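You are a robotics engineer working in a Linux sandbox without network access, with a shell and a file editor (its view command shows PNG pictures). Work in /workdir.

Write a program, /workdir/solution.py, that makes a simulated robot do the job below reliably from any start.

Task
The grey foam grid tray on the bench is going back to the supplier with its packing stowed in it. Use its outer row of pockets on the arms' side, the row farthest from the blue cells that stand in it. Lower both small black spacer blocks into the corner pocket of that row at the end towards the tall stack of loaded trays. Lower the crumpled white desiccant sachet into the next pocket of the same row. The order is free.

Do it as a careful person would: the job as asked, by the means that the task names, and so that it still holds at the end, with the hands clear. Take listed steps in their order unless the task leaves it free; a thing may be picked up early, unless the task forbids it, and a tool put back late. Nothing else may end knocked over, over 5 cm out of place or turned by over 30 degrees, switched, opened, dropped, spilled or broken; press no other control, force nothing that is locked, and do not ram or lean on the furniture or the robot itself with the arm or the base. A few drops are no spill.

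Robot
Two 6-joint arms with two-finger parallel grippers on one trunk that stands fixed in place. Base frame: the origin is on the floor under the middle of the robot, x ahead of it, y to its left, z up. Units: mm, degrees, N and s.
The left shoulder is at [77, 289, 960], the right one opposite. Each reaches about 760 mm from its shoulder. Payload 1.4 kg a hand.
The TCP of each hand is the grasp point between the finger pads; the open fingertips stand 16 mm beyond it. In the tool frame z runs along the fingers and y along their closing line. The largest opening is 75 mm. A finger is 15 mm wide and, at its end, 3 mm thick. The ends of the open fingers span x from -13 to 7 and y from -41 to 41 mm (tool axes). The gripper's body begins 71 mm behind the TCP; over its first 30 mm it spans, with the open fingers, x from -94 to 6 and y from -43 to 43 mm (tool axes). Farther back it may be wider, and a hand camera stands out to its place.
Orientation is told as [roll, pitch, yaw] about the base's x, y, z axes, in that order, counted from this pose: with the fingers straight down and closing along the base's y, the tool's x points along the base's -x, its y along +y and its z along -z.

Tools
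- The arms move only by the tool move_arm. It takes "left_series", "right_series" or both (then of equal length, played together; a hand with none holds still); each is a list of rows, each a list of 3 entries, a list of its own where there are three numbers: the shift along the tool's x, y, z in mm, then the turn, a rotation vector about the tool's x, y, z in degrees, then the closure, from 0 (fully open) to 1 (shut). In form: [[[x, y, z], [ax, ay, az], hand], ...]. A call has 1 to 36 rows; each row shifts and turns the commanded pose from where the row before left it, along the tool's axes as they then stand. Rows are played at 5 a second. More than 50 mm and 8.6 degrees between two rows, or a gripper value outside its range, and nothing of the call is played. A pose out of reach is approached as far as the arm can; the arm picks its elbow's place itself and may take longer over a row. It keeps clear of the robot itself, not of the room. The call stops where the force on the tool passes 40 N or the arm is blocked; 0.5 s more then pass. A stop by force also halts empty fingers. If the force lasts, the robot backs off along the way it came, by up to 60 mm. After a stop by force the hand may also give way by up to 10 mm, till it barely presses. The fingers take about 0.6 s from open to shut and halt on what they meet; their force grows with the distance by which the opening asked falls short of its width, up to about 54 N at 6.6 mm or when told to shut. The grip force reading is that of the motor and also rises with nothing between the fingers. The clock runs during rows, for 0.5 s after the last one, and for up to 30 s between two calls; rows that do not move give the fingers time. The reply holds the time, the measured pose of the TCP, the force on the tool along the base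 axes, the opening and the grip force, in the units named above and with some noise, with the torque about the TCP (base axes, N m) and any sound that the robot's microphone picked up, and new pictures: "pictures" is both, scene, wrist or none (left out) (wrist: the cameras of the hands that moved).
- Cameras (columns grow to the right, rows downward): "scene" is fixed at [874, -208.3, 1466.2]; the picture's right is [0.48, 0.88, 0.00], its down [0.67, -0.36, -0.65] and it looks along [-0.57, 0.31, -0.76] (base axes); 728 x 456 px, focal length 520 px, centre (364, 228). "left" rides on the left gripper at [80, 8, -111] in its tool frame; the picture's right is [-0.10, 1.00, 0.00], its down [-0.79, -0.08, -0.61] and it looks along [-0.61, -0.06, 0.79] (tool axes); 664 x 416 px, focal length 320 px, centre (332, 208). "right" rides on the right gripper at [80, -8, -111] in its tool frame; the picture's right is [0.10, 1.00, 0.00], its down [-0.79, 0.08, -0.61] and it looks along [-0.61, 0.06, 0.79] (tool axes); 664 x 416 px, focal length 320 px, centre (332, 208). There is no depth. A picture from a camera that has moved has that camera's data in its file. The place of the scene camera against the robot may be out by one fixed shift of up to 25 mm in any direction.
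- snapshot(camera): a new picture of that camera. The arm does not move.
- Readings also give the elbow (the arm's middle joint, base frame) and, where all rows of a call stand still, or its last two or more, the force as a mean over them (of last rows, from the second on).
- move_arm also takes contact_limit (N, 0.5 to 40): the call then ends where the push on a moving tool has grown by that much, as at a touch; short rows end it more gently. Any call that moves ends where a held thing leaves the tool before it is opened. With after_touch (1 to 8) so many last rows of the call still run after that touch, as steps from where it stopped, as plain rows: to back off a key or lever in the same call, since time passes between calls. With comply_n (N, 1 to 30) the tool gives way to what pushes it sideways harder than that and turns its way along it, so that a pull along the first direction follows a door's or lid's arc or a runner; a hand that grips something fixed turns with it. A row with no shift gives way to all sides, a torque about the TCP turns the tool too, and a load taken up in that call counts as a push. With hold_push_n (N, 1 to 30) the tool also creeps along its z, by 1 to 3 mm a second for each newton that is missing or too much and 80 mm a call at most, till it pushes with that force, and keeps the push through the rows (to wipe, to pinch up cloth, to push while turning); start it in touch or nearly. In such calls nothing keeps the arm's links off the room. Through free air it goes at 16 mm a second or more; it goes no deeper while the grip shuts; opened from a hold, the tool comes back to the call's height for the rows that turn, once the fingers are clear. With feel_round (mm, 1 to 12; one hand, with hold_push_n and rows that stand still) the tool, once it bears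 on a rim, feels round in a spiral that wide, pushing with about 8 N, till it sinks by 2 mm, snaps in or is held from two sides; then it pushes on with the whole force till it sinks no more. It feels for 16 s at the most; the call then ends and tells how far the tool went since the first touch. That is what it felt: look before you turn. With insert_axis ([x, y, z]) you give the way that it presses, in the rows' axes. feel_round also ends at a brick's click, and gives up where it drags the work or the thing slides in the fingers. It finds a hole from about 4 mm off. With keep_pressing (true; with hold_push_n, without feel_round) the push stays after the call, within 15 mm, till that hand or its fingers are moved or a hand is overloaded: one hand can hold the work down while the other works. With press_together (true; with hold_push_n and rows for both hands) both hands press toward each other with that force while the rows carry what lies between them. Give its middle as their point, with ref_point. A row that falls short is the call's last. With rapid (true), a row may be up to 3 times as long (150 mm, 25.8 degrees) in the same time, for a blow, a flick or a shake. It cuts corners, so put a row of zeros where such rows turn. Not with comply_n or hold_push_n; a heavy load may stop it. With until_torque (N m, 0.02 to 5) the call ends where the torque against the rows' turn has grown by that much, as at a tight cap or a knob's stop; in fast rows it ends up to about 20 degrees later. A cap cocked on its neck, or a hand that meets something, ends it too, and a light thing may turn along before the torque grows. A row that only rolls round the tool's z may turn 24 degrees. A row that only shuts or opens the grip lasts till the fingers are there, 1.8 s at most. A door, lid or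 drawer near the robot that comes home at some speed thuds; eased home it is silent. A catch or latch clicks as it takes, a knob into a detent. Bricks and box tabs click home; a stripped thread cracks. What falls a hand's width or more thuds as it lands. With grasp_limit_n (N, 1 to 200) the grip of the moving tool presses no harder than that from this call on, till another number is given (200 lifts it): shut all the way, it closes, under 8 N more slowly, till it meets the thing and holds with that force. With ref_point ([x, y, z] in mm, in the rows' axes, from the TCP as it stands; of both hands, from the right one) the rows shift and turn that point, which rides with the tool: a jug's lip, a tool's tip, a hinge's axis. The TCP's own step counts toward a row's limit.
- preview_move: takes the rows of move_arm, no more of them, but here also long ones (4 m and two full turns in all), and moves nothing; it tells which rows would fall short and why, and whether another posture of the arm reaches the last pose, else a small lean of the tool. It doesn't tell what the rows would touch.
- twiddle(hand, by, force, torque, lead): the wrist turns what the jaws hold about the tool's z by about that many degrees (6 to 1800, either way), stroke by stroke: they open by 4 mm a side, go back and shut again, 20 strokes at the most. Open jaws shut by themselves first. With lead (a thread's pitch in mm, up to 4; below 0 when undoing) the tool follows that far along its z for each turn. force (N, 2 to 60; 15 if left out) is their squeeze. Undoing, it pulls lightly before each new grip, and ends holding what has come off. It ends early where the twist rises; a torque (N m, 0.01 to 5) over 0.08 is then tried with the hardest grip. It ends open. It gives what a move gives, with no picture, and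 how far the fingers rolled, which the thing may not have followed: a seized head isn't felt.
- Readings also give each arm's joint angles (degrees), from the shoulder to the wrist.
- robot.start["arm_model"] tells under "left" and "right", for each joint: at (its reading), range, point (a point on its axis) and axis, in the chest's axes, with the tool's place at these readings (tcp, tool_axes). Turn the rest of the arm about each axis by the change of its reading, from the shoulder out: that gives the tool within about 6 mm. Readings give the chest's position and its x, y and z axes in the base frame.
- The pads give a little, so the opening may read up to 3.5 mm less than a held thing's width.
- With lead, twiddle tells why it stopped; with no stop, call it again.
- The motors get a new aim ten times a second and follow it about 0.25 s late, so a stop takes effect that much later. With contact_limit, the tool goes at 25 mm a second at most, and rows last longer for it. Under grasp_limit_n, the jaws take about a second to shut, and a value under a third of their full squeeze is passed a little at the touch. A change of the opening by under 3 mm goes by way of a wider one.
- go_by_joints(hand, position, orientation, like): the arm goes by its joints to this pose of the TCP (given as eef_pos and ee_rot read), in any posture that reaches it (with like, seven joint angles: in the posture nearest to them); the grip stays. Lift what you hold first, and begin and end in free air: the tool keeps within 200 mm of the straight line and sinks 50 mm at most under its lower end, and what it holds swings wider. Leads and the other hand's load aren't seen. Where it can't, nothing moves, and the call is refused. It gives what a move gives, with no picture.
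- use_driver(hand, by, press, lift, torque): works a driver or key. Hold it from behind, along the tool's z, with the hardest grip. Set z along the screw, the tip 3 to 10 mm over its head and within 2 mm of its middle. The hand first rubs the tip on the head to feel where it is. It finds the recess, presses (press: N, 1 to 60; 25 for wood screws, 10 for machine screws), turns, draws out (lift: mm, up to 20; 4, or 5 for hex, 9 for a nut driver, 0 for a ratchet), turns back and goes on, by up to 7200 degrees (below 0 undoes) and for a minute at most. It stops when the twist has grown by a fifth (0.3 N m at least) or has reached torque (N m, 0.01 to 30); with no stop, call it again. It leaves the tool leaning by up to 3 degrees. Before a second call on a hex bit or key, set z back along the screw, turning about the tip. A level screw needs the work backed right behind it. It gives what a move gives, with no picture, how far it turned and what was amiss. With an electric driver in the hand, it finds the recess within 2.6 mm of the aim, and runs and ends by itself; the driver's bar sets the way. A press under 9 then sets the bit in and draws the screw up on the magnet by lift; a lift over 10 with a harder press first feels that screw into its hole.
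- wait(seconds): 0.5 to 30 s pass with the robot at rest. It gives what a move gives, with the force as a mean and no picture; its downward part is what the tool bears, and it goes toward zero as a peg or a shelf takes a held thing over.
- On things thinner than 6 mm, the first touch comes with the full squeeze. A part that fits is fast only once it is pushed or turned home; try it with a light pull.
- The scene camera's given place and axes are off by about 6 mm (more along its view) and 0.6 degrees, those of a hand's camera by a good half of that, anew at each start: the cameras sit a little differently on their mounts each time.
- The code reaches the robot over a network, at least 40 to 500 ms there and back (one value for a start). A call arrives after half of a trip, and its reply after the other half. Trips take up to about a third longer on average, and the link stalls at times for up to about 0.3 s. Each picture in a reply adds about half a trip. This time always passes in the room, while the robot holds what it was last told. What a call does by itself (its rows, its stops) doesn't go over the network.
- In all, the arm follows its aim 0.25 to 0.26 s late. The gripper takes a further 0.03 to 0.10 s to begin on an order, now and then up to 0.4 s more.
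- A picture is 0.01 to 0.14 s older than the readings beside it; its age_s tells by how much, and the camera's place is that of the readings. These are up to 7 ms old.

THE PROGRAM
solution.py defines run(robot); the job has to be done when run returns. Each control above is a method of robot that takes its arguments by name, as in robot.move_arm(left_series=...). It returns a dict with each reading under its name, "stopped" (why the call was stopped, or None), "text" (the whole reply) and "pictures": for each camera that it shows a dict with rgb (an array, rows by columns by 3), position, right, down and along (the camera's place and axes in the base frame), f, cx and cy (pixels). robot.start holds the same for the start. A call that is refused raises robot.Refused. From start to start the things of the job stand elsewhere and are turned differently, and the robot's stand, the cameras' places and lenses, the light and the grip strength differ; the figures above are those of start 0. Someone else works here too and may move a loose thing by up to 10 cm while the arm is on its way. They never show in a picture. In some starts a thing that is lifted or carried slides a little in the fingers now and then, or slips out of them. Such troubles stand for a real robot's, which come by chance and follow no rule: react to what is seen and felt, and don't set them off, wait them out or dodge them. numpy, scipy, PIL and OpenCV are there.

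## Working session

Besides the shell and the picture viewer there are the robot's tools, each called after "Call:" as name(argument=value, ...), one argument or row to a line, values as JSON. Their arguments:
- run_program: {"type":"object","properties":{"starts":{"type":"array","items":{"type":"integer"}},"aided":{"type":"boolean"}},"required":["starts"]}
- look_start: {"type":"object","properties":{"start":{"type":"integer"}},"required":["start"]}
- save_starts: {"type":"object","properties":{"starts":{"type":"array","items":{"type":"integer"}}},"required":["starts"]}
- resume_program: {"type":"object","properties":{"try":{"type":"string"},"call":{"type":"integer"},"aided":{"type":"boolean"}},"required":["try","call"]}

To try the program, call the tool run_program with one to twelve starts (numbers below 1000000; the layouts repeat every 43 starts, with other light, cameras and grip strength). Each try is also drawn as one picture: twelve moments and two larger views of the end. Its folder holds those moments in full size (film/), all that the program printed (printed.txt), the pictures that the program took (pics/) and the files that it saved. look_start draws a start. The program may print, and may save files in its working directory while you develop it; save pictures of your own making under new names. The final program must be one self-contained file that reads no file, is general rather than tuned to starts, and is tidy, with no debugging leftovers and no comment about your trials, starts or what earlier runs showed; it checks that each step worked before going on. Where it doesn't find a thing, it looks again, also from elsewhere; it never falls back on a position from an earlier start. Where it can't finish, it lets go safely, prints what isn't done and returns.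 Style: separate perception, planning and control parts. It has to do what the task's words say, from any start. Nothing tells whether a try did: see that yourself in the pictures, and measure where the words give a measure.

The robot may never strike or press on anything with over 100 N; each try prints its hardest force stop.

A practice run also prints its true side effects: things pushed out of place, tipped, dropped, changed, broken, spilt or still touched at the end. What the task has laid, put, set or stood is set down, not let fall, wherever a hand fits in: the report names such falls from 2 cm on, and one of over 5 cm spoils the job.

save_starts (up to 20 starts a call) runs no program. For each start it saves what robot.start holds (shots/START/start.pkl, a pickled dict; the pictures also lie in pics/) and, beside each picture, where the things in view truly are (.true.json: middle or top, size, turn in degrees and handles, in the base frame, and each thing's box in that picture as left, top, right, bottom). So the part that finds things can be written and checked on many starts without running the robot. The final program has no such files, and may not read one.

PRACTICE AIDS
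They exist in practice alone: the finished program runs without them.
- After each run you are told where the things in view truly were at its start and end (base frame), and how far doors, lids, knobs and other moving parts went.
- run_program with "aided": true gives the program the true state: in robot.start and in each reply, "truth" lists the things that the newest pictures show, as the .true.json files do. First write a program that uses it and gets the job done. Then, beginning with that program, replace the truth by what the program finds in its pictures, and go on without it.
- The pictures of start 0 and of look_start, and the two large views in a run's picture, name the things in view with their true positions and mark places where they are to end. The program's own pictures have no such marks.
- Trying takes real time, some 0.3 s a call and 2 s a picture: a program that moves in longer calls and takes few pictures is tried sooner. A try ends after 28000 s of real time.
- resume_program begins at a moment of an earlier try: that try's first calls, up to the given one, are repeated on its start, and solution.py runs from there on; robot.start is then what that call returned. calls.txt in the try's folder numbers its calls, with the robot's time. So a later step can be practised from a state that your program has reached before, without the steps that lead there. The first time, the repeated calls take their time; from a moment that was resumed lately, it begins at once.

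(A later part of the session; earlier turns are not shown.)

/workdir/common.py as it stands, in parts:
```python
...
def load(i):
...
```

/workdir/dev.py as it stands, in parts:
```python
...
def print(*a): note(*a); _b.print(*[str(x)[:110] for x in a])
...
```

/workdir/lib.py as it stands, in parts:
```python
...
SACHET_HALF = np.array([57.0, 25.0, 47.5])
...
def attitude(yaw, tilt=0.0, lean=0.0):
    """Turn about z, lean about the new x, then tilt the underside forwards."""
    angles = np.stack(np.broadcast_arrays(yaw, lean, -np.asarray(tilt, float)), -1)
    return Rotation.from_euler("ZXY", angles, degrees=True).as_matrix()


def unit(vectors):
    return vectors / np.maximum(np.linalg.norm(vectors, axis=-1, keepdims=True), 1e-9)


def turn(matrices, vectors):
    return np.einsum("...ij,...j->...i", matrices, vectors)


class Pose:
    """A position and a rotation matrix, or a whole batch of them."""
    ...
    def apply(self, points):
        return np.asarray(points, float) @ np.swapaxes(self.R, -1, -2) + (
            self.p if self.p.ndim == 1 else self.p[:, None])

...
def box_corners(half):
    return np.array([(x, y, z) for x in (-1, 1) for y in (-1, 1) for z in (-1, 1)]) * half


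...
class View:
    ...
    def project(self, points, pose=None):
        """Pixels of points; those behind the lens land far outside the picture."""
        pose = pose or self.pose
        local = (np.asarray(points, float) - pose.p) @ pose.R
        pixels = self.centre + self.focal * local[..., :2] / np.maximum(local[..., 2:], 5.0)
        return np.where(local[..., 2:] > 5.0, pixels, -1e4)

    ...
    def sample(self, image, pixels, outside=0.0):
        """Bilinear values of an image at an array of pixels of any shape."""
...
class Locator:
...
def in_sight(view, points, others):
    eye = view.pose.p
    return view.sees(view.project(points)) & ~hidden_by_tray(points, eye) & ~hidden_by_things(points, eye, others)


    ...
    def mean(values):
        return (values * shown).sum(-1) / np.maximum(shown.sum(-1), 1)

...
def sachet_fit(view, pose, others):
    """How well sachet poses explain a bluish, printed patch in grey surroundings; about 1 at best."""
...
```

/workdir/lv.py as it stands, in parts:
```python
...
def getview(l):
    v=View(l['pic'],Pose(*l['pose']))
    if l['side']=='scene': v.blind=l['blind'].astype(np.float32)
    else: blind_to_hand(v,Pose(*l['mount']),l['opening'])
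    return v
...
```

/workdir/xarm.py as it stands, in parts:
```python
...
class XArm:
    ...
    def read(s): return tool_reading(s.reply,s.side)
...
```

View /workdir/v/a.png

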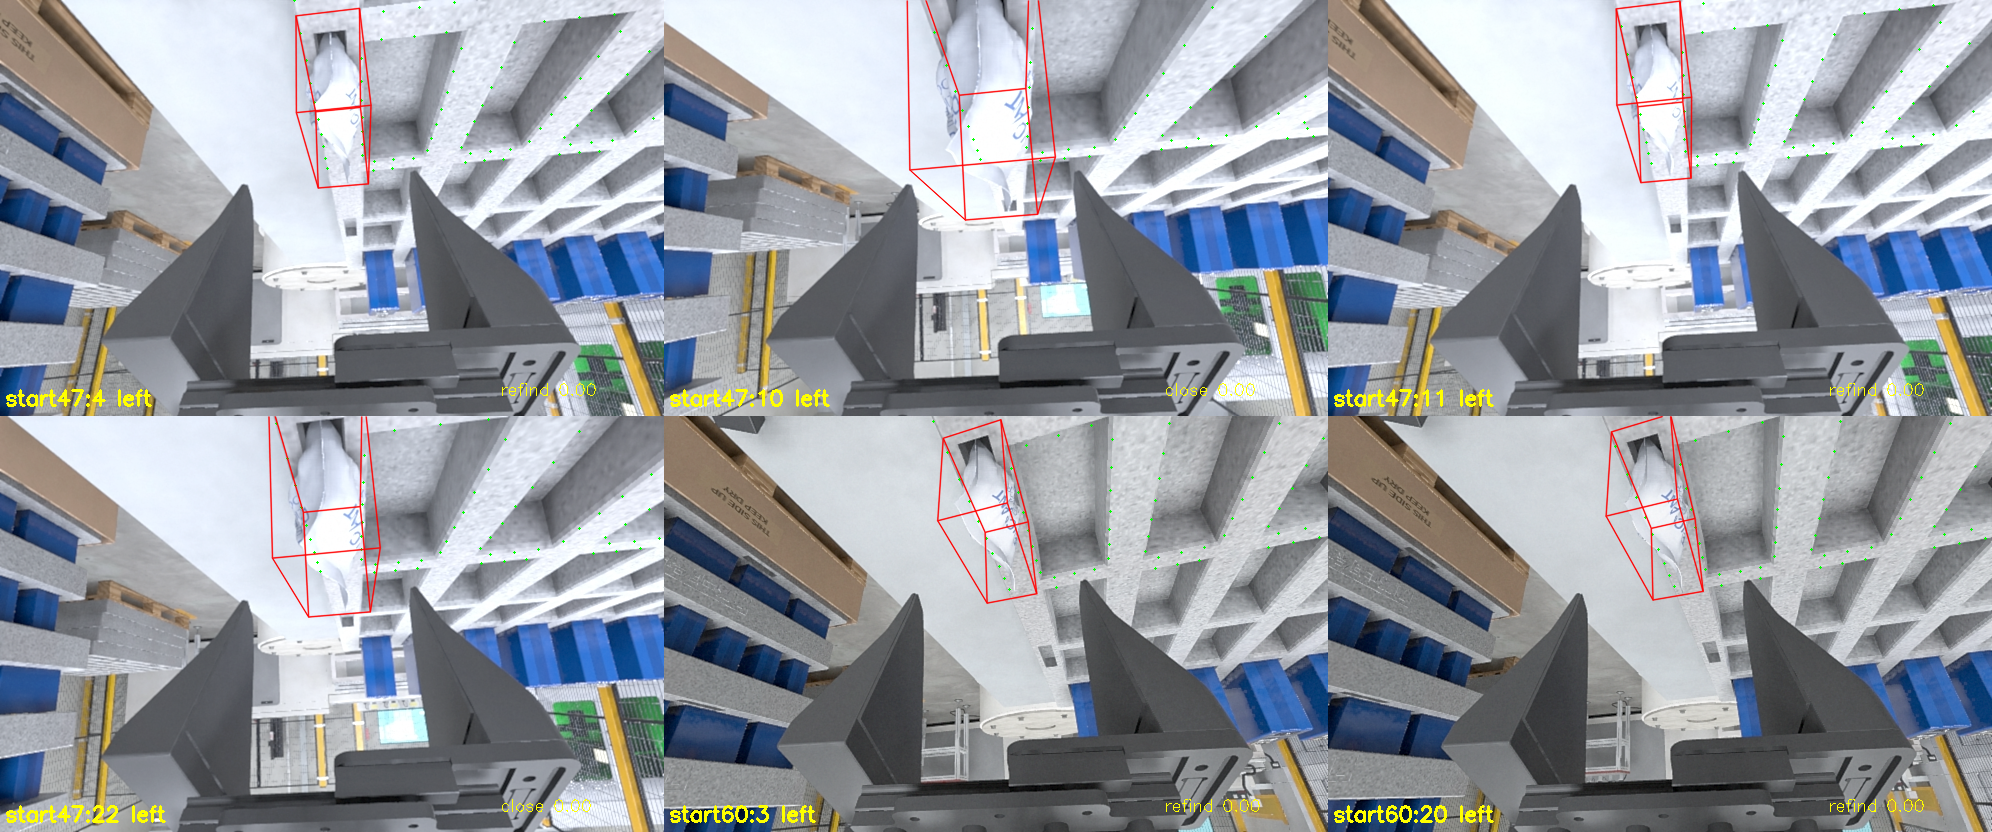

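```bash
cd /workdir; cat parts/g_control.py parts/c_locator.py; grep -v "slide\|fix\|travel" runs/021_start47/log.txt | head -120
```

```text
# ======================================================================
# Control
# ======================================================================

class Setback(Exception):
    """A step did not work out; the job looks again and plans anew."""


class Arm:
    """One arm with its gripper and camera.  Goals are true tool poses in the tray frame."""

    FRICTION = np.array([0.15, 0.78, 0.3, 0.28, 0.25, 0.2])      # the least by which a joint trails
    LOWEST = np.maximum(Kinematics.LOW + 0.5, [-180, -180, 13, -180, -180, -180])
    TOUCH_LAG, MOST_LAG = 14.5, 36.0        # of the hand behind its command, in touch and at the most

    def __init__(self, robot, side):
        self.robot, self.side = robot, side
        self.kinematics = Kinematics(side)
        self.locator = None
        self.reply = robot.start
        self.command = self.reading
        self.heading = np.zeros(6)          # the way each joint last moved
        self.closure = 0.0
        self.astray = False                 # the robot's commanded pose may differ from `command`
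        view = View(robot.start["pictures"][side])
        self.stated_mount = self.reading.inverse() @ view.stated
        self.mount = calibrate_mount(view, self.stated_mount)

    @property
    def reading(self):
        return tool_reading(self.reply, self.side)

    @property
    def pose(self):
        return self.locator.locate(self.side, self.reading)

    @property
    def opening(self):
        return float(self.reply[self.side + "_opening"])

    @property
    def lag(self):
        """How far the hand is held off its command, leaving aside that it sags."""
        return float(np.linalg.norm(np.maximum(self.reading.p - self.command.p, [-np.inf, -np.inf, 0.0])))

    def angles(self, reading):
        return self.kinematics.joints(reading)[0]

    def play(self, poses, **options):
        """Send commanded poses as rows; a call that ends early is a setback."""
        for first in range(0, len(poses), 36):
            rows, last = [], self.command
            for pose in poses[first:first + 36]:
                step, last = last.inverse() @ pose, pose
                rows.append([step.p.tolist(), rotation_vector(step.R).tolist(), self.closure])
            try:
                self.reply = self.robot.move_arm(**{self.side + "_series": rows}, **options)
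            except self.robot.Refused as refusal:
                raise Setback(f"a move was refused: {refusal}") from refusal
            fell_short = any("out of reach" in key for key in self.reply)
            stopped = self.reply["stopped"]
            reset = stopped or fell_short and np.linalg.norm(last.p - self.reading.p) > 30
            self.command = self.reading if reset else last
            self.astray |= fell_short
            if stopped:
                self.reply = self.robot.wait(seconds=1.0)       # for the fingers to come to rest
                raise Setback(stopped)

    def take_stock(self):
        """In free air, make the pose that is read the commanded one."""
        self.play([self.command])
        told = {name: self.reply[f"{self.side}_{key}"]
                for name, key in (("position", "eef_pos"), ("orientation", "ee_rot"), ("like", "joint angles"))}
        self.command, self.astray = self.reading, False
        try:
            self.reply = self.robot.go_by_joints(hand=self.side, **told)
        except self.robot.Refused as refusal:
            raise Setback(f"a move was refused: {refusal}") from refusal

    def move_joints(self, first, last, stride, arch=0.0):
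        """Command a way between joint angles in rows of at most `stride`, gently at both ends."""
        first, last = (np.clip(angles, self.LOWEST, Kinematics.HIGH - 0.5) for angles in (first, last))
        fine = self.kinematics.chain(arched(first, last, arch, np.linspace(0, 1, 101)))[0]
        steps = fine[:-1].change_to(fine[1:])
        effort = np.maximum(np.linalg.norm(steps[:, :3], axis=1) / stride, np.linalg.norm(steps[:, 3:], axis=1) / 4.5)
        covered = np.concatenate([[0.0], np.cumsum(effort + 1e-9)])
        paces = np.cumsum([0.0, 0.5] + [1.0] * int(covered[-1]) + [0.5])
        part = np.interp(paces * covered[-1] / paces[-1], covered, np.linspace(0, 1, 101))
        path = self.kinematics.chain(arched(first, last, arch, part))[0]
        self.play([path[k] for k in range(len(part))])

    def travel(self, reading, arch=0.0, stride=35.0):
        """A long move through free air, to a pose as it will be read."""
        if self.astray:
            self.take_stock()
        first, last = self.angles(self.command), self.angles(reading)
        self.heading = np.sign(last - arched(first, last, arch, np.array([0.9]))[0])
        self.move_joints(first, last + self.FRICTION * self.heading, stride, arch)

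    def step(self, goal, stride):
        """A short move that allows for the joints' lag, which flips where a joint reverses.

        A joint would not follow a slight reversal, so the others stand in for it.
        """
        if self.lag > self.MOST_LAG and not self.astray:
            self.play([self.command.nudged(self.command.change_to(self.reading) * k / 4) for k in (1, 2, 3)])
            self.astray = True
            raise Setback("the hand is held up")
        now = self.angles(self.reading)
        wanted = self.angles(self.locator.aim(self.side, goal)) - now
        effect = self.kinematics.jacobian(now) * np.array([1, 1, 1, 2, 2, 2])[:, None]
        stuck = (wanted * self.heading < 0) & (np.abs(wanted) < 1.2 * self.FRICTION)
        wanted = np.linalg.lstsq(effect * ~stuck, effect @ wanted, rcond=1e-6)[0]
        heading = np.where(np.abs(wanted) > self.FRICTION, np.sign(wanted), self.heading)
        first = self.angles(self.command) + self.FRICTION * (heading - self.heading)
        self.heading = heading
        self.move_joints(first, first + wanted, stride)

    def slide(self, goal, corrections=1, careful=False):
        """Go straight to a pose in stages, then correct what is left; false if it met something.

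        The joints are soft, so a `careful` slide feels an obstacle as a growing lag, while
        the force is still small.
        """
        stage, stride = (19.0, 6.0) if careful else (35.0, 12.0)
        start = self.pose
        change = start.change_to(goal)
        stages = 1 + int(np.linalg.norm(change[:3]) / stage)
        for k in range(stages + corrections):
            if k >= stages and (np.linalg.norm(self.pose.change_to(goal)) < 2.6 or careful and self.lag > 11):
                break
            waypoint = start.nudged(change * min((k + 1) / stages, 1.0))
            self.step(waypoint, stride)
            if careful and self.lag > self.TOUCH_LAG and np.linalg.norm(waypoint.p - self.pose.p) > 4.0:
                return False
        return True

    def open_to(self, opening):
        self.closure = float(np.clip(1.0 - opening / FULL_OPENING, 0.0, 1.0))
        self.play([self.command] * 3)

    def shut(self, force):
        self.closure = 1.0
        self.play([self.command] * 6, grasp_limit_n=force)

    def holds(self):
        return self.closure == 1.0 and self.opening > 5.0

    def picture(self):
        """A new view with the hand masked, and the reading that goes with it."""
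        view = View(self.robot.snapshot(camera=self.side)["pictures"][self.side])
        blind_to_hand(view, self.mount, self.opening)
        return view, view.stated @ self.stated_mount.inverse()

    def look(self, covering=(), load=None):
        """A new view, placed against the tray; that also tells where the hand truly is."""
        view, reading = self.picture()
        view.pose = self.locator.locate(self.side, reading) @ self.mount
        hand = view.blind.copy()
        for thing in covering:
            view.paint(view.blind, thing.corners(), grow=3)
        if load is not None:
            view.paint(view.blind, load.corners(), pose=self.mount, grow=10)
        self.locator.fix(self.side, reading, view, self.mount)
        view.blind = hand
        return view


class Locator:
    """Where the hands truly are in the tray frame: a Kalman filter over the readings' errors.

    The state holds the error of the tray's pose and, for each arm, an offset and a
    slope for each joint and a local rest that fades as the hand moves on.
    """

    TRAY_SPREAD = [12.0, 12.0, 4.0, 1.5]
    JOINT_SPREAD = [0.8, 2.0, 2.5, 3.0, 2.2, 2.5] + [1.2] * 6
    LOCAL_SPREAD = np.array([2.0, 2.0, 2.0, 0.3, 0.3, 0.3])
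    LOCAL_RANGE = 300.0
    MIDDLE = np.array([0.0, 35.0, 60.0, 60.0, 0.0, 0.0])

    def __init__(self, tray, readings):
        self.tray = tray
        self.kinematics = {side: Kinematics(side) for side in SIDE_SIGN}
        self.slots = {"right": slice(4, 22), "left": slice(22, 40)}
        self.last_fix = dict(readings)
        self.state = np.zeros(40)
        self.covariance = np.diag(np.square(self.TRAY_SPREAD + 2 * (self.JOINT_SPREAD + list(self.LOCAL_SPREAD))))
        for side, read in readings.items():             # the fingertips are only some mm off
            effect = self._effect(side, read)[:3]
            effect[:, :4] = 0
            spread = effect @ self.covariance
            self.covariance -= spread.T @ np.linalg.solve(spread @ effect.T + 49.0 * np.eye(3), spread)

    def _effect(self, side, read):
        """How the state shows as a nudge of the tool."""
        angles = self.kinematics[side].joints(read)[0]
        jacobian = self.kinematics[side].jacobian(angles)
        effect = np.zeros((6, 40))
        effect[:3, :3] = np.eye(3)
        effect[:, 3] = [*np.radians(np.cross(UP, read.p - self.tray.p)), *UP]
        effect[:, self.slots[side]] = np.hstack([jacobian, jacobian * np.radians(angles - self.MIDDLE), np.eye(6)])
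        return effect

    def _carried(self, side, read):
        """The state and its covariance as they hold at this reading."""
        travel = np.linalg.norm(self.last_fix[side].change_to(read) * [1, 1, 1, 3, 3, 3])
        kept = np.exp(-(travel + 10.0) / self.LOCAL_RANGE)
        local = slice(self.slots[side].stop - 6, self.slots[side].stop)
        scale, noise = np.ones(40), np.zeros(40)
        scale[local], noise[local] = kept, (1 - kept ** 2) * self.LOCAL_SPREAD ** 2
        return scale * self.state, np.outer(scale, scale) * self.covariance + np.diag(noise)

    def tray_pose(self):
        """The tray in the base frame, by the best knowledge."""
        return self.tray @ Pose(self.state[:3], rotation(self.state[3] * UP)).inverse()

    def locate(self, side, read):
        """The true pose that goes with a reading."""
        error = self._effect(side, read) @ self._carried(side, read)[0]
        return (self.tray.inverse() @ read).nudged(error)

    def aim(self, side, true):
        """The reading that goes with a true pose."""
        read = self.tray @ true
        for _ in range(4):
            read = read.nudged(self.locate(side, read).change_to(true))
        return read

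    def fix(self, side, read, view, mount, guess=None):
        """Learn from a hand camera's picture and set its pose; true if the tray was matched."""
        state, covariance = self._carried(side, read)
        effect = self._effect(side, read)
        expected = effect @ covariance @ effect.T
        tool = self.locate(side, read)
        view.pose = tool @ mount
        seeds = np.random.default_rng(0).multivariate_normal(np.zeros(6), expected, 30)
        seeds[0] = 0
        if guess is not None:
            seeds[1] = tool.change_to(guess @ mount.inverse())
        match = register(view, tool, expected, seeds)
        if match.support < 10 or match.share < 0.45 or match.change @ np.linalg.solve(expected, match.change) > 45:
            return False
        gain = np.linalg.solve(expected, effect @ covariance).T
        self.state = state + gain @ match.change
        self.covariance = covariance - gain @ (expected - match.covariance) @ gain.T
        self.last_fix[side] = read
        view.pose = self.locate(side, read) @ mount
        return True
TRAY 4 [435.  117.7 798. ]
   look 0 right
   found ['desicc [159.  -66.5  28.5] yaw 0 up 1.0 half [25.  47.5] q 0.51'] 0.0s
   found ['spacer [ -95.1 -252.5  -83.6] yaw -32 up 1.0 half [17.5 13.5] q 1.00', 'spacer [  63.4 -179.9  -84. ] yaw -42 up 1.0 half [17.5 13.5] q 0.99'] 1.0s
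   look 1 right
   refind spacer [  65.3 -179.6  -83. ] yaw -42 up 1.0 half [17.5 13.5] q 0.99 moved [1.9 0.3 1. ]
   look 2 right
   refind spacer [ -94.  -252.5  -82.9] yaw -32 up 1.0 half [17.5 13.5] q 0.90 moved [1.  0.  0.8]
   look 3 scene
   found ['desicc [159.  -66.5  28.5] yaw 0 up 1.0 half [25.  47.5] q 0.69'] 0.3s
   look 4 left
   refind NONE desicc [159.  -66.5  28.5] yaw 0 up 1.0 half [25.  47.5] q 0.69 moved None
   look 5 left
   found ['desicc [122. -84.  25.] yaw 90 up 0.0 half [25.  47.5] q 0.23'] 0.1s
   look 6 left
   found ['desicc [-38.  130.6  -6.5] yaw 0 up 0.9 half [25.  47.5] q 0.00'] 0.2s
   look 7 right
   found ['desicc [159.  -66.5  28.5] yaw 0 up 1.0 half [25.  47.5] q 0.80'] 0.0s
PLAN ('left', 'desicc [159.  -66.5  28.5] yaw 0 up 1.0 half [25.  47.5] q 0.80', 4.8, -54.0) [-6. 17. 41.  0.  0. 14. 15.  0.  0. 11.  0.  0. -1.  1.  4.] 1.1s
   look 8 left
   look 9 left
   close desicc [159.  -66.5  28.5] yaw 0 up 1.0 half [25.  47.5] q 0.80 moved [0. 0. 0.]
   look 10 left
   close NONE desicc [159.  -66.5  28.5] yaw 0 up 1.0 half [25.  47.5] q 0.80 moved None
Setback: the desiccant sachet is not where it was
   look 11 left
   refind NONE desicc [159.  -66.5  28.5] yaw 0 up 1.0 half [25.  47.5] q 0.80 moved None
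   look 12 left
   refind NONE desicc [159.  -66.5  28.5] yaw 0 up 1.0 half [25.  47.5] q 0.80 moved None
   look 13 left
   found ['desicc [130. -36.  25.] yaw 0 up 0.0 half [25.  47.5] q 0.12'] 0.1s
   look 14 left
   found ['desicc [18.  -6.  -6.5] yaw 0 up 0.9 half [25.  47.5] q 0.00'] 0.1s
   look 15 scene
   found ['desicc [159.  -66.5  28.5] yaw 0 up 1.0 half [25.  47.5] q 0.72'] 0.4s
   look 16 left
   refind NONE desicc [159.  -66.5  28.5] yaw 0 up 1.0 half [25.  47.5] q 0.72 moved None
   look 17 left
   found ['desicc [114. -68.  25.] yaw 0 up 0.0 half [25.  47.5] q 0.24'] 0.1s
   look 18 left
   found ['desicc [-38.    6.   -6.5] yaw 0 up 0.9 half [25.  47.5] q 0.00'] 0.2s
   STOCK right
   look 19 right
   found ['desicc [159.  -66.5  28.5] yaw 0 up 1.0 half [25.  47.5] q 0.78'] 0.0s
   look 20 right
   refind desicc [159.  -66.5  28.5] yaw 0 up 1.0 half [25.  47.5] q 0.76 moved [0. 0. 0.]
PLAN ('left', 'desicc [159.  -66.5  28.5] yaw 0 up 1.0 half [25.  47.5] q 0.76', 4.6, -54.0) [-6. 10. 40. -0.  0. 13.  5. -0.  0. -7.  0.  2.  1. -1.  3.] 1.2s
   look 21 left
   look 22 left
   close NONE desicc [159.  -66.5  28.5] yaw 0 up 1.0 half [25.  47.5] q 0.76 moved None
Setback: the desiccant sachet is not where it was
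   look 23 left
   refind NONE desicc [159.  -66.5  28.5] yaw 0 up 1.0 half [25.  47.5] q 0.76 moved None
   look 24 left
   found ['desicc [130. -52.  25.] yaw 0 up 0.0 half [25.  47.5] q 0.13'] 0.1s
   look 25 left
   found ['desicc [-134. -244.  -73.] yaw 90 up 0.0 half [25.  47.5] q -0.08'] 0.0s
   look 26 scene
   found ['desicc [159.  -66.5  28.5] yaw 0 up 1.0 half [25.  47.5] q 0.69'] 0.3s
   look 27 left
   refind NONE desicc [159.  -66.5  28.5] yaw 0 up 1.0 half [25.  47.5] q 0.69 moved None
   look 28 left
   found ['desicc [ 218. -116.  -73.] yaw 90 up 0.0 half [25.  47.5] q 0.48'] 0.2s
   look 29 left
   found ['desicc [ -78. -236.  -73.] yaw 90 up 0.0 half [25.  47.5] q 0.13'] 0.3s
   STOCK right
   look 30 right
   found ['desicc [159.  -66.5  28.5] yaw 0 up 1.0 half [25.  47.5] q 0.84'] 0.0s
PLAN ('right', 'desicc [159.  -66.5  28.5] yaw 0 up 1.0 half [25.  47.5] q 0.84', 13.6, -54.0) [ -5.  17.  54.  -0.  -0.  13.   9.   0.   0. -17.  -4.  11.   8.  10.   6.] 0.5s
   look 31 right
   look 32 right
   close desicc [159.  -66.5  28.5] yaw 0 up 1.0 half [25.  47.5] q 0.84 moved [0. 0. 0.]
   look 33 right
   close desicc [159.  -66.5  28.5] yaw 0 up 1.0 half [25.  47.5] q 0.84 moved [0. 0. 0.]
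   shut 29.4 12.8
   place [ -4.4 120.3   0.2] [10.3 -6.2 10.5]
   look 34 right
   in hand [0. 0. 0. 0. 0. 0.] q 0.00
   place [ -4.3 120.2   0.1] [10.2 -6.2 10.3]
   open 57.0 56.7
   look 35 left
   refind NONE desicc [ -2.4 121.   -6.5] yaw 10 up 1.0 half [25.  47.5] q 0.00 moved None
   look 36 scene
   refind desicc [ -2.4 121.   -6.5] yaw 10 up 1.0 half [25.  47.5] q 0.55 moved [0. 0. 0.]
PLAN ('left', 'spacer [ -94.  -252.5  -82.9] yaw -32 up 1.0 half [17.5 13.5] q 0.90', 1.3, -54.0) [-6. 13. 17.  0.  0. 12.  1.  1.  0. 38. -1.  1. -5. -1.  1.] 1.9s
   look 37 left
   look 38 left
   refind spacer [ -93.  -253.2  -81.9] yaw -32 up 1.0 half [17.5 13.5] q 1.00 moved [ 1.  -0.7  0.9]
   close spacer [ -93.  -253.2  -81.9] yaw -32 up 1.0 half [17.5 13.5] q 1.00 moved [ 1.  -0.7  0.9]
   look 39 left
   close spacer [ -93.2 -252.6  -82.5] yaw -32 up 1.0 half [17.5 13.5] q 1.00 moved [-0.2  0.6 -0.6]
   shut 34.6 16.3
      STOP stopped in row 3 (left hand): the held thing left the tool; the commanded pose is now the measured one F [0.3, 0.4, 0.1] op 0.0 at [ -99.1 -219.8   -3.5]
Setback: stopped in row 3 (left hand): the held thing left the tool; the commanded pose is now the measured one
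   look 40 left
   found ['spacer [ -96.2 -220.   -83.8] yaw -4 up 1.0 half [17.5 13.5] q 1.00'] 1.3s
   look 41 left
   refind spacer [ -96.5 -219.5  -83.4] yaw -4 up 1.0 half [17.5 13.5] q 1.00 moved [-0.3  0.5  0.4]
PLAN ('left', 'spacer [ -96.5 -219.5  -83.4] yaw -4 up 1.0 half [17.5 13.5] q 1.00', 1.1, -54.0) [-3. 13. 13. -1. -1. 13. -3.  0.  1. 39. -0.  0. -5. -0. -0.] 2.4s
   look 42 left
   look 43 left
   refind spacer [ -98.  -219.2  -82.9] yaw -4 up 1.0 half [17.5 13.5] q 1.00 moved [-1.5  0.3  0.5]
   close spacer [ -98.  -219.2  -82.9] yaw -4 up 1.0 half [17.5 13.5] q 1.00 moved [-1.5  0.3  0.5]
   look 44 left
   close spacer [ -98.  -218.7  -84. ] yaw -4 up 1.0 half [17.5 13.5] q 0.99 moved [-0.   0.4 -1.1]
   shut 34.8 16.5
   place [ 39.2  -0.4 -37.4] [-0.4  4.9  0.4]
   look 45 left
   in hand [ 1.9 -0.  -0.4 -0.4  0.1  0.3] q 0.87
   place [ 38.7   0.4 -37.2] [ 0.8  5.  -0.2]
   open 42.0 41.9
   look 46 left
   refind spacer [ 38.5   1.6 -40.5] yaw -0 up 1.0 half [17.5 13.5] q 0.64 moved [-0.6  2.   0. ]
PLAN ('right', 'spacer [  65.3 -179.6  -83. ] yaw -42 up 1.0 half [17.5 13.5] q 0.99', 2.5, -54.0) [  1.  11.  22.   4.   3.  11.  -4.   1.   0. -42.   1.   0.   2.   1.   3.] 1.2s
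   STOCK right
   look 47 right
   look 48 right
   refind spacer [  65.2 -177.5  -83.6] yaw -42 up 1.0 half [17.5 13.5] q 1.00 moved [-0.1  2.1 -0.6]
   close spacer [  65.2 -177.5  -83.6] yaw -42 up 1.0 half [17.5 13.5] q 1.00 moved [-0.1  2.1 -0.6]
   look 49 right
```

```bash
cd /workdir; cat > t_sset.py <<'E'
# labelled sachet views from logs: (run, look, where, present)
from lib import *
from lv import getview
import pickle,glob,re
out=[]
for d in sorted(glob.glob('runs/01[678]_*')+glob.glob('runs/02[01]_*')):
    try: L=pickle.load(open(d+'/log.pkl','rb'))['looks']
    except Exception: continue
    state='slot'; plan=None; pocket=None; rows=[]
    lines=open(d+'/log.txt').read().split('\n')
    for i,line in enumerate(lines):
        s=line.strip()
        if s.startswith('PLAN'): plan='desicc' in s
        if s.startswith('shut') and plan and state=='slot' and not any('not sound' in x for x in lines[i:i+3]): state='held'
        if s.startswith('place') and state=='held': pocket=np.array([float(x) for x in re.findall(r'-?\d+\.?\d*',s)])
        if s.startswith('open') and state=='held': state='pocket'
        m=re.match(r'look (\d+)',s)
        if m: rows.append((int(m.group(1)),state))
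    if pocket is None: continue
    for k,state in rows:
        if state=='held' or k>=len(L): continue
        v=getview(L[k])
        for where,pose in (('slot',Pose([159,-66.5,28.5])),('pocket',Pose([pocket[0],pocket[1],-6.5],attitude(pocket[5])))):
            pts=pose.apply(box_corners(SACHET_HALF*0.6))
            share=in_sight(v,pts,()).mean()
            if in_sight(v,pose.p+[0,0,20],()) and share>=0.5:
                out.append(dict(run=d,look=k,where=where,present=where==state,pose=pose,l=L[k],asked=any(f[1].startswith('desic') and f[0]!='found' and np.linalg.norm(f[2]-pose.p)<30 for f in L[k]['fits'])))
print(len(out),sum(o['present'] for o in out),sum(o['asked'] for o in out))
for o in out: o['pose']=(o['pose'].p,o['pose'].R)
pickle.dump(out,open('/tmp/sset.pkl','wb'))
E
OMP_NUM_THREADS=1 python3 t_sset.py; ls -la /tmp/sset.pkl; free -g
```

```text
1291 773 273
-rw-r--r-- 1 agent agent 871691165 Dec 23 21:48 /tmp/sset.pkl
               total        used        free      shared  buff/cache   available
Mem:               3           0           1           0           1           3
Swap:              0           0           0
```

```bash
cd /workdir; cat > t_sset2.py <<'E'
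from lib import *
from lv import getview
import pickle
S=pickle.load(open('/tmp/sset.pkl','rb'))
for o in S:
    v=getview(o['l']); o['q']=float(sachet_fit(v,Pose(*o['pose']),())); o['dist']=np.linalg.norm(v.pose.p-o['pose'][0]); o['side']=o['l']['side']
for where in ('slot','pocket'):
  for side in ('scene','right','left'):
    for pres in (True,False):
        q=np.array([o['q'] for o in S if o['where']==where and o['side']==side and o['present']==pres])
        if len(q): print(where,side,pres,len(q),np.percentile(q,[0,5,25,50,75,95,100]).round(2))
def tile(o):
    v=getview(o['l']); c=v.project(Pose(*o['pose']).apply(box_corners(SACHET_HALF))); c=c[c[:,0]>-9e3]
    m=v.project(o['pose'][0]); s=min(2.5,150/max(np.ptp(c,axis=0)))
    M=np.array([[s,0,80-s*m[0]],[0,s,80-s*m[1]]])
    a=cv2.warpAffine(v.rgb[...,::-1].astype(np.uint8),M,(160,160))
    t=cv2.cvtColor(cv2.warpAffine(np.clip(100+v.tint*900,0,255).astype(np.uint8),M,(160,160)),cv2.COLOR_GRAY2BGR)
    cv2.putText(a,f"{o['run'][6:8]}_{o['run'][14:]}:{o['look']}{o['side'][0]} {o['q']:.2f}",(2,14),0,.45,(0,0,255),1)
    return np.hstack([a,t])
P=sorted([o for o in S if o['present'] and o['asked']],key=lambda o:o['q'])
tiles=[tile(o) for o in P[:36]]
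cv2.imwrite('v/a.png',np.vstack([np.hstack(tiles[k:k+6]) for k in range(0,len(tiles),6)]))
E
OMP_NUM_THREADS=1 python3 t_sset2.py
```

```text
slot scene True 14 [0.69 0.69 0.72 0.8  0.85 0.92 0.95]
slot scene False 75 [-0.1  -0.01 -0.    0.   -0.    0.    0.  ]
slot right True 122 [-0.    0.45  0.66  0.83  0.92  1.03  1.05]
slot right False 176 [-0.08 -0.   -0.    0.    0.    0.05  0.56]
slot left True 127 [-0.51 -0.    0.48  0.61  0.67  0.77  0.94]
slot left False 156 [-0.18  0.    0.    0.    0.    0.    0.75]
pocket scene True 75 [0.46 0.59 0.74 0.8  0.83 0.88 0.92]
pocket scene False 14 [0.   0.   0.   0.   0.   0.01 0.02]
pocket right True 172 [0.   0.67 0.77 0.82 0.88 0.96 1.05]
pocket right False 85 [0. 0. 0. 0. 0. 0. 0.]
pocket left True 263 [-0.39  0.47  0.67  0.77  0.82  0.9   0.98]
pocket left False 12 [-0.   -0.   -0.   -0.    0.    0.01  0.03]
```

View /workdir/v/a.png

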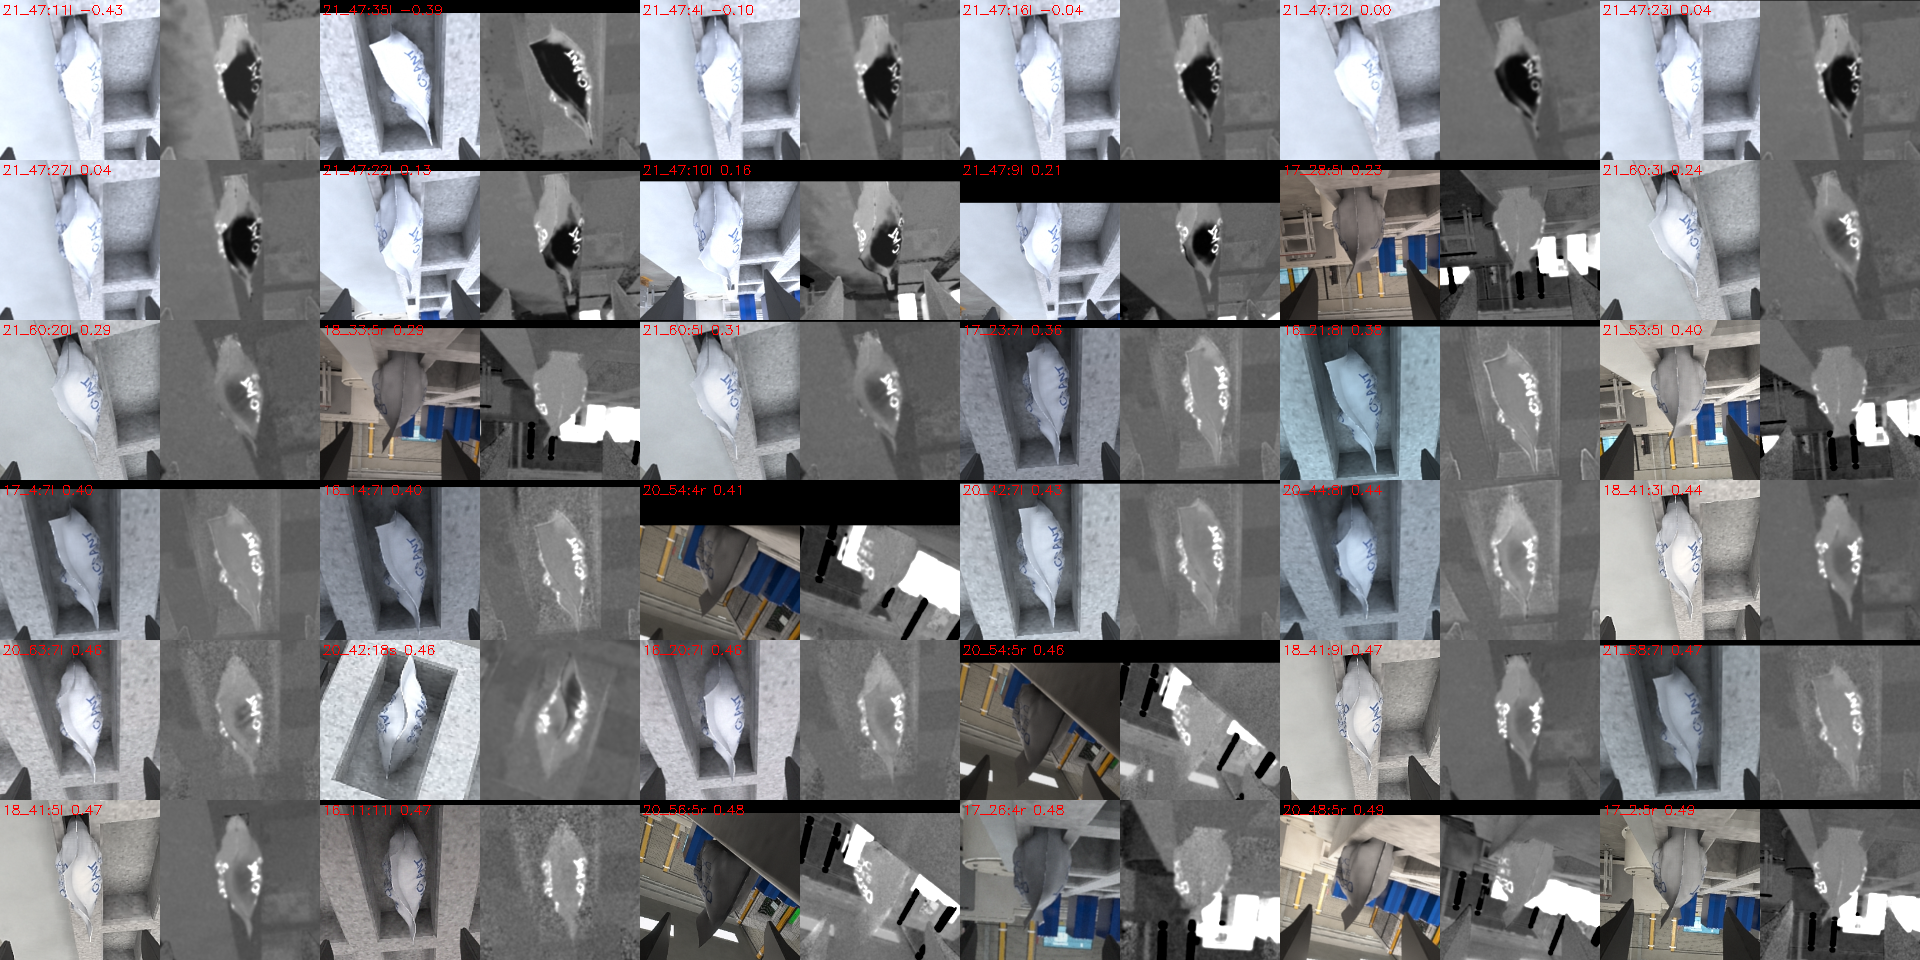

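```bash
cd /workdir; cat > t_sset3.py <<'E'
from lib import *
from lv import getview
import pickle
S=pickle.load(open('/tmp/sset.pkl','rb'))
def pts(view,pose,n=20,parts=(0.25,0.55,0.85)):
    size = SACHET_HALF + [3.0, -1.0, 4.0]
    sight = unit(turn(np.swapaxes(pose.R, -1, -2), view.pose.p - pose.p) / size)
    first = unit(np.cross(sight, [0.6, 0.7, 0.4]))
    angles = np.linspace(0, 2 * np.pi, n, endpoint=False)[:, None]
    ring = (np.cos(angles) * first[..., None, :] + np.sin(angles) * np.cross(sight, first)[..., None, :]) * size
    return pose.apply(ring + 11.0 * unit(ring)),pose.apply(np.concatenate([ring * part for part in parts], -2))
F=[]
for o in S:
    v=getview(o['l']); pose=Pose(*o['pose']); f={k:o[k] for k in ('run','look','where','present','asked')}; f['side']=o['l']['side']; f['white']=v.white
    top=cv2.morphologyEx(v.tint,cv2.MORPH_TOPHAT,np.ones((11,11)))*(v.cells<.01)
    ink=cv2.dilate(top,np.ones((7,7)))
    dil=cv2.dilate(v.tint*(v.cells<.01),np.ones((7,7)))
    f['q']=float(sachet_fit(v,pose,()))
    for name,p in zip(('out','in'),pts(v,pose)):
        px=v.project(p)
        f[name]=dict(shown=in_sight(v,p,())&(v.sample(v.cells,px)<.01),tint=v.sample(v.tint,px),shade=v.sample(v.shade,px),ink=v.sample(ink,px),dil=v.sample(dil,px))
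    F.append(f)
pickle.dump(F,open('/tmp/sfeat.pkl','wb'))
E
OMP_NUM_THREADS=1 python3 t_sset3.py; cat > t_sset4.py <<'E'
import pickle,numpy as np
np.set_printoptions(suppress=True,linewidth=200,precision=2)
F=pickle.load(open('/tmp/sfeat.pkl','rb'))
def mean(x,sh): return (x*sh).sum()/max(sh.sum(),.45*len(sh))
def old(f): return f['q']
def pr(f,k='tint',a=.05,b=.06): return np.clip(((f['in'][k]*f['in']['shown']).max()-a)/b,0,1)
def A(f,g=0.0,w=.05):
    def e(d,inside):
        t=np.clip(d['tint'],-.01,.08); glare=np.clip((d['shade']-f['white']-g)/.04,0,1)
        return mean(np.maximum(t,glare*w-.01) if inside else t,d['shown'])
    return pr(f)*(e(f['in'],1)-e(f['out'],0))/.06
def B(f,g=0.0,w=.06):
    def e(d):
        t=np.clip(d['tint'],-.01,.08); glare=np.clip((d['shade']-f['white']-g)/.04,0,1)
        return mean(np.maximum(t,glare*w-.01),d['shown'])
    return pr(f,'dil',.06,.07)*(e(f['in'])-e(f['out']))/.06
def C(f):
    def e(d): return mean(np.clip((d['ink']-.06)/.06,0,1),d['shown'])
    return (e(f['in'])-e(f['out']))*2.5
def D(f,g=-.03,w=.06):
    def e(d,inside):
        t=np.clip(d['tint'],-.01,.08); glare=np.clip((d['shade']-f['white']-g)/.04,0,1)
        return mean(np.maximum(t,glare*w-.01) if inside else t,d['shown'])
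    return pr(f,'ink',.06,.07)*(e(f['in'],1)-e(f['out'],0))/.06
for name,fn in dict(old=old,A=A,B=B,C=C,D=D).items():
    q=np.array([fn(f) for f in F]); p=np.array([f['present'] for f in F]); a=np.array([f['asked'] for f in F])
    print(name,'asked+',np.percentile(q[p&a],[0,1,3,10,50,100]),'all+',np.percentile(q[p],[0,1,3,10,50]),'neg',np.percentile(q[~p],[50,90,97,99,100]))
    print('    worst',[(F[i]['run'][5:],F[i]['look'],round(q[i],2)) for i in np.argsort(np.where(p&a,q,9))[:5]])
    print('    false',[(F[i]['run'][5:],F[i]['look'],F[i]['where'],round(q[i],2)) for i in np.argsort(-np.where(~p,q,-9))[:5]])
for f in F:
    if (f['run'][5:],f['look']) in (('021_start47',11),('021_start60',3),('017_start23',7),('018_start41',3)): print(f['white'],np.percentile(f['in']['shade']-f['white'],[10,30,50,70,90]),np.percentile(f['out']['shade']-f['white'],[10,30,50,70,90]),np.percentile(f['out']['tint'],[10,30,50,70,90]))
E
python3 t_sset4.py
```

```text
old asked+ [-0.43 -0.06  0.16  0.46  0.66  1.04] all+ [-0.51 -0.    0.16  0.5   0.77] neg [0.   0.   0.05 0.53 0.75]
    worst [('021_start47', 11, np.float64(-0.43)), ('021_start47', 35, np.float64(-0.39)), ('021_start47', 4, np.float64(-0.1)), ('021_start47', 16, np.float64(-0.04)), ('021_start47', 12, np.float64(0.0))]
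    false [('016_start17', 16, 'slot', np.float64(0.75)), ('016_start17', 15, 'slot', np.float64(0.67)), ('016_start17', 14, 'slot', np.float64(0.63)), ('016_start17', 17, 'slot', np.float64(0.59)), ('016_start17', 18, 'slot', np.float64(0.58))]
A asked+ [-0.13  0.25  0.4   0.51  0.7   1.04] all+ [-0.4   0.03  0.41  0.56  0.78] neg [0.   0.   0.15 0.56 0.76]
    worst [('021_start47', 11, np.float64(-0.13)), ('021_start47', 35, np.float64(0.11)), ('017_start28', 5, np.float64(0.25)), ('021_start47', 12, np.float64(0.25)), ('018_start33', 5, np.float64(0.3))]
    false [('016_start17', 16, 'slot', np.float64(0.76)), ('016_start17', 15, 'slot', np.float64(0.7)), ('016_start17', 14, 'slot', np.float64(0.65)), ('016_start17', 17, 'slot', np.float64(0.65)), ('016_start17', 18, 'slot', np.float64(0.61))]
B asked+ [-0.07  0.27  0.34  0.41  0.62  0.93] all+ [-0.37  0.01  0.35  0.46  0.7 ] neg [0.   0.   0.11 0.5  0.8 ]
    worst [('021_start47', 11, np.float64(-0.07)), ('021_start47', 35, np.float64(0.21)), ('018_start30', 4, np.float64(0.26)), ('018_start40', 5, np.float64(0.27)), ('020_start50', 5, np.float64(0.27))]
    false [('016_start17', 16, 'slot', np.float64(0.8)), ('016_start17', 15, 'slot', np.float64(0.76)), ('016_start17', 17, 'slot', np.float64(0.71)), ('016_start17', 14, 'slot', np.float64(0.69)), ('020_start44', 10, 'slot', np.float64(0.58))]
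C asked+ [-0.43 -0.27 -0.17 -0.02  0.36  1.15] all+ [-0.43 -0.2  -0.07  0.2   0.59] neg [0.   0.   0.06 0.23 0.63]
    worst [('017_start2', 5, np.float64(-0.43)), ('017_start27', 5, np.float64(-0.36)), ('020_start63', 5, np.float64(-0.31)), ('020_start44', 6, np.float64(-0.25)), ('017_start26', 4, np.float64(-0.22))]
    false [('016_start17', 14, 'slot', np.float64(0.63)), ('016_start17', 16, 'slot', np.float64(0.38)), ('016_start17', 18, 'slot', np.float64(0.35)), ('016_start17', 15, 'slot', np.float64(0.34)), ('016_start17', 17, 'slot', np.float64(0.31))]
D asked+ [0.19 0.34 0.47 0.56 0.75 1.04] all+ [0.   0.16 0.39 0.58 0.79] neg [0.   0.   0.2  0.49 0.82]
    worst [('021_start47', 11, np.float64(0.19)), ('021_start47', 35, np.float64(0.23)), ('018_start34', 6, np.float64(0.24)), ('016_start21', 8, np.float64(0.38)), ('017_start23', 7, np.float64(0.41))]
    false [('016_start17', 16, 'slot', np.float64(0.82)), ('016_start17', 15, 'slot', np.float64(0.78)), ('016_start17', 14, 'slot', np.float64(0.74)), ('016_start17', 17, 'slot', np.float64(0.72)), ('016_start17', 18, 'slot', np.float64(0.68))]
5.055034637451172 [-0.68 -0.3   0.01  0.11  0.15] [-1.67 -1.   -0.9  -0.69 -0.36] [0.   0.01 0.02 0.02 0.03]
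5.383309364318848 [-0.23 -0.09  0.04  0.14  0.17] [-0.6  -0.27 -0.18 -0.13 -0.08] [-0.03 -0.02 -0.02 -0.    0.  ]
5.545210838317871 [-0.2  -0.05  0.02  0.03  0.03] [-0.66 -0.27 -0.17 -0.12 -0.05] [0.02 0.03 0.03 0.04 0.05]
5.356942176818848 [-0.13 -0.02  0.1   0.17  0.2 ] [-0.34 -0.23 -0.1  -0.03  0.01] [-0.03 -0.02 -0.01  0.01  0.01]
```

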